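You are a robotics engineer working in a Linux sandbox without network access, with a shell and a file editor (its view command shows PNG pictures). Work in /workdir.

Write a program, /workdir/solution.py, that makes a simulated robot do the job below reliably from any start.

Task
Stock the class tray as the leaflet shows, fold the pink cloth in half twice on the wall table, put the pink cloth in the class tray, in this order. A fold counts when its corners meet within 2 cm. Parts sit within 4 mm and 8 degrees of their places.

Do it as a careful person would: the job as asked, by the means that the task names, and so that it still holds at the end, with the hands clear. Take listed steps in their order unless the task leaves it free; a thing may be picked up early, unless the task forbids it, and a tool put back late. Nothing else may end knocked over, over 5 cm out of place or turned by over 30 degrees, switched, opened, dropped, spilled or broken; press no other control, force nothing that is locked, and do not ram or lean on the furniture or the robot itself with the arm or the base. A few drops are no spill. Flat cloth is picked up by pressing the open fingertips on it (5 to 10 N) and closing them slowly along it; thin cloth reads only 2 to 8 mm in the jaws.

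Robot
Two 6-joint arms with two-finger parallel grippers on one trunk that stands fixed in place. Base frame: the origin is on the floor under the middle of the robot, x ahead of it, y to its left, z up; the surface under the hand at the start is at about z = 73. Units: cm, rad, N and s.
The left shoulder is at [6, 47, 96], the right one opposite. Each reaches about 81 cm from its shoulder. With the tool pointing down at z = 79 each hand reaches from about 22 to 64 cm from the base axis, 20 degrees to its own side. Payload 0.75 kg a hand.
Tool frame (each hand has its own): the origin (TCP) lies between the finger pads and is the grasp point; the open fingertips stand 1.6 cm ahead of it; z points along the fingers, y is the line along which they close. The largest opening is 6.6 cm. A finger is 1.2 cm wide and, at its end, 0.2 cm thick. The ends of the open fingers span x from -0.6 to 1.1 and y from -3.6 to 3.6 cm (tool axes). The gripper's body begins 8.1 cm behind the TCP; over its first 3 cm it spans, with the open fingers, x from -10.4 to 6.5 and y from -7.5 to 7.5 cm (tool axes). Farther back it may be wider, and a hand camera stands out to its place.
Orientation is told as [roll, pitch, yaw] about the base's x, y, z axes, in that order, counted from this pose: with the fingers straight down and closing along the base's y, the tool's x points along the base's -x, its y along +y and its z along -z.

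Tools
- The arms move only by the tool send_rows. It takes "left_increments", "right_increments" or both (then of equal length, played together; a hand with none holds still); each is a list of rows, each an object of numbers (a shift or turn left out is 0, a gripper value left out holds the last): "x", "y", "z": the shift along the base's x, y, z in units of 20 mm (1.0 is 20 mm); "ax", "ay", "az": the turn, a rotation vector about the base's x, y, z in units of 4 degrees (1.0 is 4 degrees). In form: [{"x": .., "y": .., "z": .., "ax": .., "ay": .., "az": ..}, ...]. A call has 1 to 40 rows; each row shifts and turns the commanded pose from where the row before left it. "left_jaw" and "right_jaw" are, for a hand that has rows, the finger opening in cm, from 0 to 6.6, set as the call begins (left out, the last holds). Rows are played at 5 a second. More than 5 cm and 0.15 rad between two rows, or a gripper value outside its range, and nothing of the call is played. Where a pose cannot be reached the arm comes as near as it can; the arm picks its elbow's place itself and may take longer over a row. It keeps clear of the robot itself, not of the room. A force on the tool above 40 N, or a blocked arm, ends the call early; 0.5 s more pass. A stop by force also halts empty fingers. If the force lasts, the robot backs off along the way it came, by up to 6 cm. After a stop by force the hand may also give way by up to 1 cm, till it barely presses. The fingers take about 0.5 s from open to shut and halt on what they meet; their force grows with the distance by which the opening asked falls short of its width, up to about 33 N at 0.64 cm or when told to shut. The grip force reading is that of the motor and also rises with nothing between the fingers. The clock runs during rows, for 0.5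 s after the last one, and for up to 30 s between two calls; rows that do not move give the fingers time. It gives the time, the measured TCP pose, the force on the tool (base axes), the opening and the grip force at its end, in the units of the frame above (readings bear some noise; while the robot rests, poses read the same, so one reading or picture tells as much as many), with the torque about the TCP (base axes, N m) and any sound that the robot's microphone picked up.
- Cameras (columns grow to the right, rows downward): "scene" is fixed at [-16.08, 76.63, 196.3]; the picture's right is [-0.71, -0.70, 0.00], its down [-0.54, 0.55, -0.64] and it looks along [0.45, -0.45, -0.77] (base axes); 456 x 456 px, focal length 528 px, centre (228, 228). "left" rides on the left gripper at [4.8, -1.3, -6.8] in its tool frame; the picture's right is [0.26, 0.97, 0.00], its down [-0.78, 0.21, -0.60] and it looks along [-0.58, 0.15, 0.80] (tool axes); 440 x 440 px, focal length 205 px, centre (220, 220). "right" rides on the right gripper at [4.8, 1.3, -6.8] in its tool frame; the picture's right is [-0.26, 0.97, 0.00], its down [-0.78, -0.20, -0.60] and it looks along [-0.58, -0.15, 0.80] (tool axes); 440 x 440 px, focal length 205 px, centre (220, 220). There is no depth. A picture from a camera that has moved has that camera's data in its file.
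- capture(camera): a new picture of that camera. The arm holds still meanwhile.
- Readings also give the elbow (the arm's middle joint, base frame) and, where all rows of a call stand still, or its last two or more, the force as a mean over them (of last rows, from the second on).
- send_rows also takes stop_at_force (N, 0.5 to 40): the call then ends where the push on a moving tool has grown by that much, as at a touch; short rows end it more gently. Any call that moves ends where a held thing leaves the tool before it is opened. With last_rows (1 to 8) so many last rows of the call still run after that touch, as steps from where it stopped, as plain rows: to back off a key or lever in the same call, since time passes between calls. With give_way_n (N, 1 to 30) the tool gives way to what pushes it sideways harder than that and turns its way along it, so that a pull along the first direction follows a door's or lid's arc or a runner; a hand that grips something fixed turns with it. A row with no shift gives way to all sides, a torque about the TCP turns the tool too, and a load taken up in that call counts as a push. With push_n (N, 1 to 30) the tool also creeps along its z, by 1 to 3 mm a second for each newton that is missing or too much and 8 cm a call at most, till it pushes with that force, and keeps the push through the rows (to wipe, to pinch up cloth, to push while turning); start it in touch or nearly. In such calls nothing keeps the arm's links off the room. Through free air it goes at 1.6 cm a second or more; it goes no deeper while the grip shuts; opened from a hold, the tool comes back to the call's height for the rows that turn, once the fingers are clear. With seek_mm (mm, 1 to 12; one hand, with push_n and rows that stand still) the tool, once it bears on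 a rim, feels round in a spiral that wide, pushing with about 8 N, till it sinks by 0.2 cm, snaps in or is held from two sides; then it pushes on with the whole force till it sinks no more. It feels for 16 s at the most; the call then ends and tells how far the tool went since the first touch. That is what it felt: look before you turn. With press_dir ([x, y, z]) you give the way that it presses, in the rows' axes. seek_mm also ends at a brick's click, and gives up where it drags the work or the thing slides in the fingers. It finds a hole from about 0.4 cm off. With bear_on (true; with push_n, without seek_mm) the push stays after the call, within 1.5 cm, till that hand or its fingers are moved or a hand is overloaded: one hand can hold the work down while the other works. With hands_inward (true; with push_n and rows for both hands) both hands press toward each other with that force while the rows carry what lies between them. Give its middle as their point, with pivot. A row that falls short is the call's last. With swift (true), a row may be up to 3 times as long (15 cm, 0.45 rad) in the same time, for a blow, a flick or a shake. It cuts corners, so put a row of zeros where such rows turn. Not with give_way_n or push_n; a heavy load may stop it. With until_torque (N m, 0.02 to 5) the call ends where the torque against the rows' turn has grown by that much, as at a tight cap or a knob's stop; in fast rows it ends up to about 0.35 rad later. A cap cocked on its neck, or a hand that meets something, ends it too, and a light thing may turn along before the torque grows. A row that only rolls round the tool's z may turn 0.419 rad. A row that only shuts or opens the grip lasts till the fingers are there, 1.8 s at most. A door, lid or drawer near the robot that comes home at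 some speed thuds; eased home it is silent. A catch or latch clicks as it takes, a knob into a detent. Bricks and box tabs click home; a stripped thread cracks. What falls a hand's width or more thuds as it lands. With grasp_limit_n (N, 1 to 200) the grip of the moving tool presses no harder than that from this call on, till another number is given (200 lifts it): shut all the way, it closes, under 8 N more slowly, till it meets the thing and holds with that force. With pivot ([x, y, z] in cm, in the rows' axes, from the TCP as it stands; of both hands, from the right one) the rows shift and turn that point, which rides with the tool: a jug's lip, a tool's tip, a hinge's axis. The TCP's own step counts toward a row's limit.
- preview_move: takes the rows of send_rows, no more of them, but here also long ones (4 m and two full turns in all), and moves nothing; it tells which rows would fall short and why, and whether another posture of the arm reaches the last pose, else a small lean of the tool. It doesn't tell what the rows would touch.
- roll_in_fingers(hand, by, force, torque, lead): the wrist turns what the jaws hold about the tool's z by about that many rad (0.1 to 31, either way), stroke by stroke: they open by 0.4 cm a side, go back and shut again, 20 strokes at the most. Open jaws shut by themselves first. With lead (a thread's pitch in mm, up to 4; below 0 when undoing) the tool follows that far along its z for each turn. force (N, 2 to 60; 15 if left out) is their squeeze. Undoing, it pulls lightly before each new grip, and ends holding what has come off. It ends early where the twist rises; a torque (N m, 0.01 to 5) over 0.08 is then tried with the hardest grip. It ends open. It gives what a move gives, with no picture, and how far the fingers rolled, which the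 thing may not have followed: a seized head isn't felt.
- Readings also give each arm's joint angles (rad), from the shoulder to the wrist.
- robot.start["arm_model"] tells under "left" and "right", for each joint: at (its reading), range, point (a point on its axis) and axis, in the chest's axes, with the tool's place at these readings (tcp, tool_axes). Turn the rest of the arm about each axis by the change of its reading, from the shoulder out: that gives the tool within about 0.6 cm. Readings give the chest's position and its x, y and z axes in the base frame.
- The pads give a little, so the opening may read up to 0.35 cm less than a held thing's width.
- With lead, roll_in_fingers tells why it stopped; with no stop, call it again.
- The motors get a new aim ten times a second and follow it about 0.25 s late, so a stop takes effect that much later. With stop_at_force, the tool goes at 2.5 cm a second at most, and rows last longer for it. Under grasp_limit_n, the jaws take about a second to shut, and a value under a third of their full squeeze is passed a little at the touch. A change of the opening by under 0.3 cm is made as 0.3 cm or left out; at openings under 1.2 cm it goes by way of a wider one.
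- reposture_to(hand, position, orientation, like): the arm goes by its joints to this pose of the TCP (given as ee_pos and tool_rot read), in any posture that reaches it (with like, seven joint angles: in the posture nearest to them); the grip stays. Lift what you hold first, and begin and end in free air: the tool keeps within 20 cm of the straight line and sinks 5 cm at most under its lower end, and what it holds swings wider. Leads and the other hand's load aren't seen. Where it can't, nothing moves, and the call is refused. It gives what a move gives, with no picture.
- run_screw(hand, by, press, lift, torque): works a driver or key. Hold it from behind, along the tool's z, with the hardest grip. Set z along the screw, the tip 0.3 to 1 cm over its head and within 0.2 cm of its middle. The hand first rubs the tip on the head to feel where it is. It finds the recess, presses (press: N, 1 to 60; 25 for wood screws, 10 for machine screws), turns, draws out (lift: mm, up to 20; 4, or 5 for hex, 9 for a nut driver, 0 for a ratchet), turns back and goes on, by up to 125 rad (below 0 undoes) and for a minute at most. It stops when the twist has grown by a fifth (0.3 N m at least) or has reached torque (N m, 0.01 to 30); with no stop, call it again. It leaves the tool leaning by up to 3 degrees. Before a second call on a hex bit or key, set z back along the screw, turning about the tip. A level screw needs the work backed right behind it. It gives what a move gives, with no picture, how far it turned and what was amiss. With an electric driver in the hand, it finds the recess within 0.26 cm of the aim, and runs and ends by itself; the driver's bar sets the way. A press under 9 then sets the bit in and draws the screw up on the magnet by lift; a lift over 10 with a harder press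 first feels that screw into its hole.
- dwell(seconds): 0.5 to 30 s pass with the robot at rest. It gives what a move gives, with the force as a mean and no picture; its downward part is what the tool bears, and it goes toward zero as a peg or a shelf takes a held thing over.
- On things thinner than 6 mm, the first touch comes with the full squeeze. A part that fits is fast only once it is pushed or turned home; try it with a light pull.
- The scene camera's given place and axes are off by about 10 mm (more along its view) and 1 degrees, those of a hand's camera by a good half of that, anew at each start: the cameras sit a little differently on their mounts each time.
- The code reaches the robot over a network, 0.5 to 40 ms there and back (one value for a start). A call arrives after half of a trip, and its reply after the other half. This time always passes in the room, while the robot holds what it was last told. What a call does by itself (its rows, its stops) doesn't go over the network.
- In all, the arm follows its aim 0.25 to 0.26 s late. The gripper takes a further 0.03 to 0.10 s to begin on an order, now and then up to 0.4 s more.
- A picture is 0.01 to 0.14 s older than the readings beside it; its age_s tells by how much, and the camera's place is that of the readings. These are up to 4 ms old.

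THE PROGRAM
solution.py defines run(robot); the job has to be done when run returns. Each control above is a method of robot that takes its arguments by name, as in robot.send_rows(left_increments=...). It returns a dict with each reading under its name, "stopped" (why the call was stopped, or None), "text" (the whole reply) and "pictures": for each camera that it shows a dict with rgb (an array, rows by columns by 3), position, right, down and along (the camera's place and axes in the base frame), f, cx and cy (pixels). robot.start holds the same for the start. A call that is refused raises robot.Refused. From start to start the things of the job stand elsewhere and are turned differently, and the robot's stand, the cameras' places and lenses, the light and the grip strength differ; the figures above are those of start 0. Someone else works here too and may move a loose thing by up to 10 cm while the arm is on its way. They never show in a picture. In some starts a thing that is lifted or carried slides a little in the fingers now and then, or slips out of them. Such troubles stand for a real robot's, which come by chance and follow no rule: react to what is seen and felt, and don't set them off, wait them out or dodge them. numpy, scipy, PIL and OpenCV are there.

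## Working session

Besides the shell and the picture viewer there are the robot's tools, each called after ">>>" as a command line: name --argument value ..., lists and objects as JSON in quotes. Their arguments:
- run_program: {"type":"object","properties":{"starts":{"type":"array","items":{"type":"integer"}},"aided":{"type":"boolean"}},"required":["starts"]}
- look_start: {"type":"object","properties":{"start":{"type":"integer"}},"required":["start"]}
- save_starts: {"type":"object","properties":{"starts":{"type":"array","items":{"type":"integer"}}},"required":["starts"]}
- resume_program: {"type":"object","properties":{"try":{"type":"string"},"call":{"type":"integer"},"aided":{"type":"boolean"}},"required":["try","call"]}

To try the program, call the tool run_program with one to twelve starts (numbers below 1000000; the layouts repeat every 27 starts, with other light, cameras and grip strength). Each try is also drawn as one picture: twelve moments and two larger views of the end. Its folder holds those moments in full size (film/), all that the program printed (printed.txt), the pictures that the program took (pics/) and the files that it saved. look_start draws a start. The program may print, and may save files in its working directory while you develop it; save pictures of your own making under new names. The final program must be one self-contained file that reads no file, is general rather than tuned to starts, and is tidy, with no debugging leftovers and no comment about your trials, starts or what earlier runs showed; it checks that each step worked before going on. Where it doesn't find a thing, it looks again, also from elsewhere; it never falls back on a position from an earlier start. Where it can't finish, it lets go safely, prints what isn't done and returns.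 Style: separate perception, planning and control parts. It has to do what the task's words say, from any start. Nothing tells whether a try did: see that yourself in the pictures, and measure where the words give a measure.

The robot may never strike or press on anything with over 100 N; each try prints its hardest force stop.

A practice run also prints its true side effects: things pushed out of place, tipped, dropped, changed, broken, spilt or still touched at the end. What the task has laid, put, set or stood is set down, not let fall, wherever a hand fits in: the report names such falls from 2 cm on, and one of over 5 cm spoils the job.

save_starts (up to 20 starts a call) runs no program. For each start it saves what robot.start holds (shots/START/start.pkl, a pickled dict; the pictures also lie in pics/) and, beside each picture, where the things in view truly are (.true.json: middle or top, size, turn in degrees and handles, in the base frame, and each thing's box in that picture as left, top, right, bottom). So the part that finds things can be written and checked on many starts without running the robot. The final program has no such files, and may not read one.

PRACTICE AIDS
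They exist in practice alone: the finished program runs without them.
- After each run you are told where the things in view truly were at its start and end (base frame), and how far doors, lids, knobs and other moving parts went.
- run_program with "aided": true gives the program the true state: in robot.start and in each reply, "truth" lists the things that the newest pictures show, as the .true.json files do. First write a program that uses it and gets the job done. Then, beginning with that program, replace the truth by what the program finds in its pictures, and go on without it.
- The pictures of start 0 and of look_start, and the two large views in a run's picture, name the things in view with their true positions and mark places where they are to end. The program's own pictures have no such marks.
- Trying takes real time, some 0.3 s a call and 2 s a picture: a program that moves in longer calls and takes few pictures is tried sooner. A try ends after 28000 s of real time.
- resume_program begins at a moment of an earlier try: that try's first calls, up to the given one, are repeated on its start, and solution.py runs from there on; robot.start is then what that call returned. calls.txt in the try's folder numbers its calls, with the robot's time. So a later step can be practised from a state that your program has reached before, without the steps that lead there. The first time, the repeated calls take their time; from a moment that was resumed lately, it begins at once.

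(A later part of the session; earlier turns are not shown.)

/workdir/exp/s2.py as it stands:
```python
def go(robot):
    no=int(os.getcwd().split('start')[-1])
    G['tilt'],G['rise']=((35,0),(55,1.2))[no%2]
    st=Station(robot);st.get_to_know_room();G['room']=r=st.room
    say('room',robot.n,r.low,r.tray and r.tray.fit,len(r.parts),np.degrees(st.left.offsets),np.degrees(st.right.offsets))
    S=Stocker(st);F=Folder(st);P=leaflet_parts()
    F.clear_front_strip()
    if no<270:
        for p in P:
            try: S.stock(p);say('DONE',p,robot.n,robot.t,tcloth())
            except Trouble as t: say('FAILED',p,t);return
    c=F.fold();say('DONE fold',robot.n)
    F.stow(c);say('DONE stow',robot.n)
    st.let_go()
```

```bash
cd /workdir && wc -l src/*.py exp/dbg.py exp/s2.py && cat src/r_fold.py
```

```text
   218 src/a_head.py
   168 src/b_view.py
   137 src/c_cloth.py
   316 src/d_parts.py
   196 src/e_room.py
   246 src/h_plan.py
   146 src/i_fold.py
   229 src/m_arm.py
   168 src/p_job.py
   258 src/q_stock.py
   193 src/r_fold.py
    65 exp/dbg.py
    14 exp/s2.py
  2354 total
# ======================================================================================
# The job: the cloth
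# ======================================================================================

class Folder:
    """Shifts the cloth, folds it twice and lays it in the tray."""

    def __init__(self, station):
        self.station, self.room = station, station.room
        self.left, self.right = self.arms = station.arms
        self.kinematics = [arm.kinematics for arm in self.arms]
        self.size = cloth_size(self.room.cloth)
        self.hang = self.size[0] / 2 - PINCH_TUCK

    def touch_down(self, poses, opening, force):
        """Bring both hands down on the cloth until they press on it."""
        for arm, pose in zip(self.arms, poses):
            self.station.travel(arm, pose.shifted(-7 * arm.kinematics.sign * LEFT), jaw=opening)
        glide(self.arms, [pose.shifted(3 * UP) for pose in poses], 2.5)
        glide(self.arms, [pose.shifted(0.4 * UP) for pose in poses], 1.0)
        press({arm: [{}] * 4 for arm in self.arms}, force)

    def lift_off(self, height):
        glide(self.arms, [arm.pose.shifted(height * UP) for arm in self.arms], 1.0)

    def clear_front_strip(self):
        """Slide the open cloth back until a spool has room in front of it."""
        for _ in range(3):
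            say('strip', *bare_spot(self.room), tcloth())  #D
            if bare_spot(self.room)[1] > 5.8:
                return
            poses, shifts = zip(*plan_slide(self.kinematics, self.room))
            self.touch_down(poses, 0.0, 4)
            say('  pressed', [(a.pose.p - p.p, a.force[2].item()) for a, p in zip(self.arms, poses)], shifts)  #D
            press({arm: [dict(zip("xyz", (shift / ROW_SHIFT / 8).tolist()))] * 8 + [{}] for arm, shift in zip(self.arms, shifts)}, 4)
            say('  slid', [(a.pose.p - p.p, a.force[2].item()) for a, p in zip(self.arms, poses)])  #D
            self.lift_off(4)
            self.station.look_for_cloth()

    @staticmethod
    def holds_cloth(arm):
        return 0.05 < arm.width < 0.5

    def pinch(self):
        """Pinch up both ends of the line that halves the cloth; gives the hands' poses there."""
        for _ in range(4):
            self.station.look_for_cloth()
            poses = plan_pinches(self.kinematics, self.room.cloth)
            self.touch_down(poses, 6.6, 6)
            for _ in range(2):
                press({arm: levelling_rows(arm) for arm in self.arms}, 6)
            press({arm: [{}] * 12 for arm in self.arms}, 6, jaw=0.0, grasp_limit_n=6)
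            play({arm: [{}] * 3 for arm in self.arms}, 0.0, grasp_limit_n=200)
            say('  grab', [(a.pose.p - p.p, a.width, round(degrees(acos(-p.R[2, 2])))) for a, p in zip(self.arms, poses)])  #D
            self.lift_off(3)
            glide(self.arms, [pose.shifted(5 * UP) for pose in poses], 1.0)
            say('  lifted', [a.width for a in self.arms])  #D
            if all(map(self.holds_cloth, self.arms)):
                return poses
            say('TROUBLE pinch')  #D
            glide(self.arms, [pose.shifted(1.0 * UP) for pose in poses], 1.0)
            play({arm: [{}] * 4 for arm in self.arms}, 6.6)
            self.lift_off(6)
        raise Trouble("the cloth could not be pinched up")

    def lead(self, paths):
        done = move_together(self.arms, paths)
        say('  led', [(a.pose.p - p[-1].p, a.width) for a, p in zip(self.arms, paths)])  #D
        if not done or not all(map(self.holds_cloth, self.arms)):
            raise Trouble("the cloth slipped out of the fingers")

    @staticmethod
    def withdraw(arm, opening, shift):
        """Open the fingers and draw them out of the cloth."""
        arm.jaws(opening, 3)
        arm.move(arm.pose.shifted(shift), step=1.0)
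        arm.move(arm.pose.shifted(8 * UP), step=2.0)

    def first_fold(self):
        """Halve the cloth from front to back; the right hand keeps its hold. Gives the far left corner."""
        pinches = self.pinch()
        end, rise = fold_line(self.room)
        for paths in plan_first_fold(self.kinematics, pinches, self.hang, end, rise):
            self.lead(paths)
        self.withdraw(self.left, 2.5, [-3.5, 0, 0.3])
        views, left_end = [], end + [4, self.size[1] / 2, 0]
        for aside in ((-6, 3, 20), (2, 1, 21), (-10, 6, 17)):
            point = left_end + aside
            self.station.go(self.left, tip_pose(self.left.kinematics, point, tool_axes(bearing(point - self.left.kinematics.shoulder))), jaw=6.6)
            views.append(self.left.look())
            far, near = find_cloth(views)[2:]
            dbgcloth('strip', np.array([far, near]))  #D
            if len(views) > 1 and abs(norm(far - near) - self.size[0] / 2) < 1.5:
                return far
        raise Trouble("the first fold did not come out even")

    def take_open_corners(self, plan):
        """Grip the hanging corners with the left hand; gives the place of that grip."""
        view, expected = self.left.look(), plan.open_corner(self.right.pose)
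        lying, hanging = find_cloth([view], plan.origin, 7.0)[2], find_hanging_corner(view, expected)
        dbgside(plan, lying, hanging, expected, self.right)  #D
        if norm(lying - plan.origin) < 4:
            plan.origin[:2] = lying[:2]
        for deeper in (0.0, 1.2, 2.4):
            grip = plan.grip(expected if hanging is None else hanging) - deeper * LEFT
            self.left.move(plan.left(grip + [-2, 9, 3.5], 45, 0), plan.left(grip + [0, 6, 2.5], 65, 0), jaw=6.6)
            self.left.look(); dbghang('hang', plan, self.right, self.left)  #D
            self.left.move(plan.left(grip, 65, 0), step=1.0)
            self.left.jaws(0.0, 6)
            self.left.look(); dbghang('grip', plan, self.right, self.left)  #D
            if self.holds_cloth(self.left):
                return grip
        raise Trouble("the left hand could not take the cloth's corners")

    def second_fold(self, corner):
        plan = SecondFold(self.kinematics, corner, self.hang)
        self.station.go(self.left, plan.watching())
        if not self.right.move(*plan.swing(self.right.pose)) or not self.holds_cloth(self.right):
            raise Trouble("the cloth slipped out of the fingers")
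        self.right.jaws(0.0, 4)
        grip = self.take_open_corners(plan)
        for paths in plan.spread_and_lay(grip, self.right.pose):
            self.lead(paths)
            self.left.look(); dbghang('led', plan, self.right, self.left)  #D
        self.withdraw(self.right, 2.5, [-3.5, 0, 1.0])
        self.station.go(self.right, self.right.pose.shifted(-12 * LEFT))
        self.left.look(); dbghang('right off', plan, self.right, self.left)  #D
        self.withdraw(self.left, 1.5, [0, 3.5, 0.8])
        self.left.look(); dbghang('done', plan, self.right, self.left)  #D
        return corner - np.r_[self.size / 4, 0]

    def find_packet(self, near):
        """The corners of the twice folded cloth, which should lie near this point."""
        views = []
        for pose in looks_round(self.right.kinematics, self.room, near):
            self.station.travel(self.right, pose, jaw=6.6)
            views.append(self.right.look())
            corners = find_cloth(views)
            dbgcloth('packet', corners)  #D
            if len(views) > 1 and not np.isnan(corners).any():
                return corners
        raise Trouble("the folded cloth is nowhere to be seen")

    def fold(self):
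        """Gives the corners of the packet."""
        corners = self.find_packet(self.second_fold(self.first_fold()))
        say('packet size', cloth_size(corners) - self.size / 2)  #D
        if abs(cloth_size(corners) - self.size / 2).max() > 2.5:
            raise Trouble("the second fold did not come out even")
        return corners

    def close_on_spine(self, point, yaw, tilt, openings):
        """Work the upper finger while the lower one stays where it is."""
        for opening in openings:
            self.right.move(scooping_pose(self.right.kinematics, point, yaw, tilt, opening), step=1.0, jaw=opening)

    def scoop(self, corners):
        """Slip a finger under the packet's spine and grip it; gives the place of the grip."""
        arm, yaw = self.right, bearing(corners[1] - corners[0])
        spine, inward = (corners[0] + corners[1]) / 2, heading(yaw + pi / 2)
        before, under = (scooping_pose(arm.kinematics, spine + v * inward, yaw, G['tilt'], 6.6) for v in (-1.5, 2.2))
        self.station.travel(arm, before, jaw=6.6)
        arm.move(before.shifted(2.5 * UP), step=2.0)
        arm.move(before, step=1.0)
        say('  low', arm.pose.p - before.p, arm.force)  #D
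        arm.move(under, step=0.6)
        say('  under', arm.pose.p - under.p, arm.force); arm.look(); dbgcloth('under', corners)  #D
        grip = spine + 2.2 * inward + 0.5 * UP
        for opening, rise in ((4.5, 0.3), (2.5, 0.7), (1.2, 1.0), (0.0, 1.0)):
            self.close_on_spine(grip + rise * G['rise'] * UP, yaw, G['tilt'], [opening])
        arm.jaws(0.0, 3)
        say('  spine', arm.width); arm.look(); dbgcloth('shut', corners)  #D
        return grip

    def stow(self, corners):
        arm, tray = self.right, self.room.tray
        for _ in range(3):
            grip = self.scoop(corners)
            if arm.width > 0.05:
                break
            self.withdraw(arm, 3.0, [0, -3.5, 0.5])
            corners = self.find_packet(grip + 6 * LEFT)
        path = plan_stowing(arm.kinematics, self.room, grip)
        if not arm.move(*path, step=1.2) or arm.width < 0.05:
            raise Trouble("the cloth slipped out of the fingers")
        arm.look(); dbgcloth('in tray', corners)  #D
        yaw = wrap(2 * bearing(tray.pose.R[:, 0])) / 2
        self.close_on_spine(path[-1](TIP), yaw, 45, (1.5, 3.0))
        arm.move(arm.pose.shifted(2.5 * UP - 3.5 * heading(yaw + pi / 2)), step=1.0)
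        corners = self.find_packet(tray.pose([tray.COMPARTMENT, 0, 0]))
        say('stowed', tray.pose.local(corners)[:, :2].ravel())  #D
```

```bash
cd /workdir && cat src/i_fold.py && cat exp/s2.py && cat exp/dbg.py
```

```text
# ======================================================================================
# Planning: the cloth
# ======================================================================================

AHEAD, LEFT = np.eye(3)[:2]
PINCH_INSET, PINCH_TUCK = 2.2, 3.0  # how far inside its edge the cloth is pinched, and how much goes into the jaws
CORNER_SWING, CORNER_INSET = radians(3.0), 2.0


def tip_pose(kinematics, point, axes, toward=None, tip=TIP):
    """The fingertips at a point, leaning as far as the arm needs: toward the given way, else away from the shoulder."""
    toward = heading(bearing(point - kinematics.shoulder)) if toward is None else toward
    for lean in np.radians(np.arange(70)):
        leaning = rot(np.cross(toward, UP) * lean) @ axes
        pose = Pose(point - leaning @ tip, leaning)
        if kinematics.wrist_range(pose) < 59.0 and kinematics.inverse(pose)[1] < 1.17:
            break
    return pose


def keyed(keys, count):
    """So many steps along straight lines through the keys, the first key left out."""
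    shares = np.linspace(0, len(keys) - 1, count + 1)[1:]
    return np.array([np.interp(shares, np.arange(len(keys)), column) for column in np.transpose(keys)]).T


def plan_slide(kinematics, room):
    """For each hand, where to press on a far corner of the cloth and how far to slide it back."""
    slides = []
    for arm, near, far in zip(kinematics, room.cloth[[3, 0]], room.cloth[[2, 1]]):
        point = far + 5.5 * unit(room.cloth.mean(0) - far)
        shift = max(room.low[0] + 6.8 - near[0], 0.0) * AHEAD
        for lean in np.radians(np.arange(0, 45, 5)):
            end = tip_pose(arm, point + shift, rot_y(-lean) @ tool_axes(bearing(point - arm.shoulder)))
            if clearance(end, 0.0, room.fixtures()) > 1.5:
                break
        slides.append((end.shifted(-shift), shift - 0.6 * arm.sign * LEFT))
    return slides


def plan_pinches(kinematics, corners):
    """Both hands on the line that halves the cloth, closing across it, their cameras to the left."""
    ends = (corners[2] + corners[3]) / 2, (corners[0] + corners[1]) / 2
    along = unit(ends[1] - ends[0])
    return [tip_pose(arm, end + PINCH_INSET * inward, tool_axes(bearing(along)), inward)
            for arm, end, inward in zip(kinematics, ends, (along, -along))]


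def fold_line(room):
    """The middle of the first crease, near the robot and close to the tray, and how far the right hand must stay up."""
    width, tray = cloth_size(room.cloth)[1], room.tray
    x = max(room.low[0] + 5.0, 35.5)
    rim = max(tray.pose.p[1] + (x + depth - tray.pose.p[0]) * tray.pose.R[1, 0] / tray.pose.R[0, 0] for depth in (0, 11))
    rim += tray.WIDTH
    left_end = min(rim + 3.5 + width, 21.5)
    return np.array([x, left_end - width / 2, CLOTH_Z]), np.interp(left_end - width - rim, (0, 2), (2.2, 0.7))


def plan_first_fold(kinematics, pinches, hang, end, rise):
    """Three pairs of paths: lift the cloth until it hangs double, carry it back, and lay it toward the robot."""
    tips = [pinch(TIP) for pinch in pinches]
    middle, half, sweep = np.mean(tips, 0), (tips[0] - tips[1]) / 2, 6 + (hang - 2.9) / 0.8
    turn = pi / 2 - bearing(half)
    lifted, top = middle + (hang + 3) * UP, end + sweep * AHEAD + (hang + 2) * UP

    def poses(centre, squared, laid):
        arm_left = rot_z(turn * squared) @ (half - 0.25 * unit(half))
        axes = [pinch.toward(Pose(pinch.p, tool_axes(-pi / 2)), squared).R for pinch in pinches]
        return (tip_pose(kinematics[0], centre + arm_left, rot(-LEFT * radians(35) * laid) @ axes[0], AHEAD),
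                tip_pose(kinematics[1], centre - arm_left + (0.7 + (rise - 0.7) * laid) * UP, axes[1], AHEAD))

    shares = (1 - np.cos(np.linspace(0, pi, max(8, int(norm(top - lifted) / 1.2))))) / 2
    stages = ([poses(middle + z * UP, 0, 0) for z in np.linspace(6, hang + 3, 8)],
              [poses(lifted + s * (top - lifted), s, 0) for s in np.r_[shares, np.ones(5)]],
              [poses(end + (1 - s) * sweep * AHEAD + np.interp(s * sweep, [0, 6, sweep], [hang + 0.8, hang - 1.6, 1.3]) * UP, 1, s)
               for s in np.linspace(0, 1, 25)])
    return [list(zip(*stage)) for stage in stages]


class SecondFold:
    """Paths for laying the strip's right end on its left end; places count from the strip's far left corner.

    The right hand swings the creased corner over until the open corners hang before the left hand;
    the left hand takes them, and both lay that end down.
    """

    def __init__(self, kinematics, corner, hang):
        self.kinematics, self.hang = kinematics, hang
        self.origin = np.r_[corner[:2], TABLE_Z]

    def left(self, point, lean, roll):
        axes = tool_axes(-pi / 2, radians(lean), pi - radians(roll))
        return tip_pose(self.kinematics[0], self.origin + point, axes)

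    def right(self, point, turn, tilt, lean):
        axes = rot(AHEAD * radians(lean)) @ rot_y(-radians(tilt)) @ tool_axes(radians(turn))
        return tip_pose(self.kinematics[1], self.origin + point, axes)

    def watching(self):
        """The left hand's pose for seeing the hanging corners from the side."""
        return tip_pose(self.kinematics[0], self.origin + [-19.5, 2, 12.5], tool_axes(radians(-10), radians(15)))

    def swing(self, start):
        keys = [(*(start(TIP) - self.origin), -90, 0, 0), (-8, -30, 7, -90, 0, 0), (-4, -27, 12, -60, 0, 0),
                (-2, -21, 16, 0, 0, 10), (-3, -14, 18, 50, 0, 20), (-7, -9, 19, 90, 0, 35)]
        return [self.right(key[:3], *key[3:]) for key in keyed(keys, 30)]

    def open_corner(self, holding):
        """Where the open corners hang from the right hand: nearly straight on along its fingers."""
        swing = atan2(holding.R[1, 2], -holding.R[2, 2]) + CORNER_SWING
        return holding(TIP) + [0.7, 0, 0] + (self.hang + 0.25) * np.array([0, sin(swing), -cos(swing)])

    def grip(self, corner):
        return corner - self.origin + [0, -PINCH_INSET - 0.6, 0.78 * CORNER_INSET]

    def spread_and_lay(self, grip, holding):
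        """Two pairs of paths: turn the held edge level, then lay it on the strip's left end."""
        edge = holding(TIP) - self.origin - grip
        span, high, shares = norm(edge) - 0.3, np.array([-2.0, -10, 13]), np.linspace(0, 1, 15)[1:]
        keys = keyed([(*grip, 65, 0), (*((grip + high) / 2 + [1.5, 0, -1]), 60, 45), (*high, 55, 90)], 14)
        ways = unit(np.outer(np.cos(shares * pi / 2), unit(edge)) - np.outer(np.sin(shares * pi / 2), AHEAD))
        spread = ([self.left(key[:3], *key[3:]) for key in keys],
                  [self.right(key[:3] + span * way, 90, 20 * s, 35 - 7 * s) for key, way, s in zip(keys, ways, shares)])
        end = np.array([-CORNER_INSET - 0.5, -PINCH_INSET + 0.1, 1.7])
        points = keyed([high, (end[0], end[1] - 4, 9), (end[0], end[1] - 1, 4.5), end], 14)
        lay = ([self.left(point, 55 - 5 * s, 90) for point, s in zip(points, shares)],
               [self.right(point + [-span, 0, 0.7 * s], 90, 20, 28 - 3 * s) for point, s in zip(points, shares)])
        return spread, lay


def scooping_pose(kinematics, point, yaw, tilt, opening=0.0):
    """The right hand with its fingers slanting to the left, the lower fingertip at the point."""
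    axes = rot(heading(yaw) * radians(tilt)) @ tool_axes(yaw)
    return tip_pose(kinematics, point, axes, tip=TIP - [0, opening / 2, 0])


def plan_stowing(kinematics, room, spine):
    """The path on which the right hand draws the packet by its spine over the tray's rim and lays it down."""
    tray = room.tray
    yaw = wrap(2 * bearing(tray.pose.R[:, 0])) / 2
    middle, left = tray.pose([tray.COMPARTMENT, 0, 0]), heading(yaw + pi / 2)
    outside = min((spine - middle) @ left - 1, tray.WIDTH + 6)
    points = [spine + 5.5 * UP - left] + [middle + v * left + z * UP for v, z in ((outside, 6), (4, 6), (-5.5, 5.5), (-5.0, 1.7))]
    return [scooping_pose(kinematics, point, yaw, 45) for point in points]


def go(robot):
    no=int(os.getcwd().split('start')[-1])
    G['tilt'],G['rise']=((35,0),(55,1.2))[no%2]
    st=Station(robot);st.get_to_know_room();G['room']=r=st.room
    say('room',robot.n,r.low,r.tray and r.tray.fit,len(r.parts),np.degrees(st.left.offsets),np.degrees(st.right.offsets))
    S=Stocker(st);F=Folder(st);P=leaflet_parts()
    F.clear_front_strip()
    if no<270:
        for p in P:
            try: S.stock(p);say('DONE',p,robot.n,robot.t,tcloth())
            except Trouble as t: say('FAILED',p,t);return
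    c=F.fold();say('DONE fold',robot.n)
    F.stow(c);say('DONE stow',robot.n)
    st.let_go()
import pickle,os,time
np.set_printoptions(precision=2,suppress=True,linewidth=170)
OUT=open('out.txt','w');G={}
def say(*a): print(*[f'{x:.2f}' if isinstance(x,float) else x for x in a],file=OUT,flush=True)
class Rec:
    def __init__(s,robot): s.r=robot; s.start=robot.start; s.Refused=robot.Refused; s.truth=robot.start.get('truth'); s.n=0; G['r']=s; s.t=0
    def __getattr__(s,name):
        def call(**k):
            if s.n>G.get('limit',900): raise RuntimeError('call limit')
            r=getattr(s.r,name)(**k); s.n+=1
            if name=='capture': s.truth=r.get('truth')
            else:
                s.t=r.get('t',s.t)
                if r.get('stopped'): say('STOP',s.n,r['stopped'][:200])
            return r
        return call
_look=Arm.look
def look(s):
    G['v']=v=_look(s);G['im']=None;return v
Arm.look=look
def canvas():
    if G.get('im') is None: G['im']=cv2.resize(np.clip(G['v'].rgb,0,255).astype(np.uint8)[...,::-1],None,fx=2,fy=2,interpolation=cv2.INTER_CUBIC)
    return G['im']
def dots(pts,col):
    v=G['v'];u=v.project(pts);im=canvas()
    for p in u[v.sees(u)]: cv2.circle(im,tuple(np.round((p*2+.5)*4).astype(int).tolist()),5,col,-1,cv2.LINE_AA,2)
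    cv2.imwrite(f"d{G['r'].n:04d}.jpg",im[::-1,::-1],[cv2.IMWRITE_JPEG_QUALITY,92])
def truth(name): return [t for t in G['r'].truth or [] if name in t['name']]
def dbg(arm,tag,part,*more):
    v=G['v'];G['part']=part
    pickle.dump(dict(rgb=v.rgb.astype(np.float16),cam=(v.camera.p,v.camera.R),tool=(v.tool.p,v.tool.R),free=v.free,f=v.f,part=part and (part.colour,part.centre,part.axis),tag=tag,truth=G['r'].truth),open(f"v{G['r'].n:04d}.pkl",'wb'))
    if part is None: return dots(np.array([[0,0,300.]]),(0,0,0))
    dots(part_outline(part,v.camera.p)[0],(0,255,0))
    t=G['t']=min(truth(part.kind.name),key=lambda t:norm(t['centre']-part.centre),default=None)
    say(' ',G['r'].n,tag,part.centre,f'fit {part.fit:.2f}',*more,*(('t-e',t['centre']-part.centre,t['tilt']) if t else ()))
def dbgtray(arm,tray):
    dots(tray.pose(tray.edges(tray.pose.local(G['v'].camera.p),G['room'].stocked)[0]),(0,0,255))
    T=[t for t in truth('class tray') if 'centre' in t]
    if T and G.get('t'):
        P=Pose([*T[0]['centre'][:2],73],rot_z(radians(T[0]['yaw']+90)))
        say('    REL',G['part'].kind.name,P.local(G['t']['centre'])-tray.pose.local(G['part'].centre),T[0]['centre'][:2],T[0]['yaw'],f'{tray.fit:.2f}')
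def desc(m):
    if m.pose is None: return 'NONE'
    z=m.pose.R[:,2];return f"cost {m.cost:.1f} lean {degrees(acos(-z[2])):.0f} az {degrees(bearing(z)):.0f} open {m.opening:.1f}"
def run(robot):
    robot=Rec(robot);t0=time.time()
    try: go(robot)
    except Exception:
        import traceback;say(traceback.format_exc()[-700:])
    say('end',robot.n,robot.t,time.time()-t0,time.process_time())
def own():
    t=truth('cloth');return np.array(t[0]['own_corners']) if t else None
def fm(c): return ' | '.join(' '.join(f'{v:.1f}' for v in p) for p in c)+f" spread {norm(c[:,None]-c,axis=2).max():.1f}"
def tcloth(): return None if own() is None else fm(own())
def dbgcloth(tag,c):
    ok=~np.isnan(c).any(1);dots(np.vstack([edge_points([G['v']])[0],[[0,0,300.]]]),(255,0,0))
    if ok.sum()>1: dots(np.vstack([np.linspace(a,b,30) for a,b in zip(c[ok],np.roll(c[ok],1,0))]),(0,255,0))
    say(' ',G['r'].n,tag,c[:,:2].ravel(),'T',tcloth())
def dbghang(tag,plan,R,L):
    dots(np.array([plan.open_corner(R.pose)]),(0,255,0));c=own()
    say(' ',G['r'].n,tag,'' if c is None else fm(c-plan.origin),'L',L.pose(TIP)-plan.origin,L.width,'R',R.pose(TIP)-plan.origin)
def dbgside(plan,lying,hanging,expected,R):
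    dbg(None,'side',None);dots(np.array([expected]),(0,255,0));dots(np.nan_to_num([lying]),(255,0,0));c=own()
    if hanging is not None: dots(np.array([hanging]),(0,255,255))
    say(' ',G['r'].n,'side','' if c is None else fm(c-plan.origin),'lying',lying-plan.origin,'hanging',hanging is not None and hanging-plan.origin,'pred',expected-plan.origin)
```

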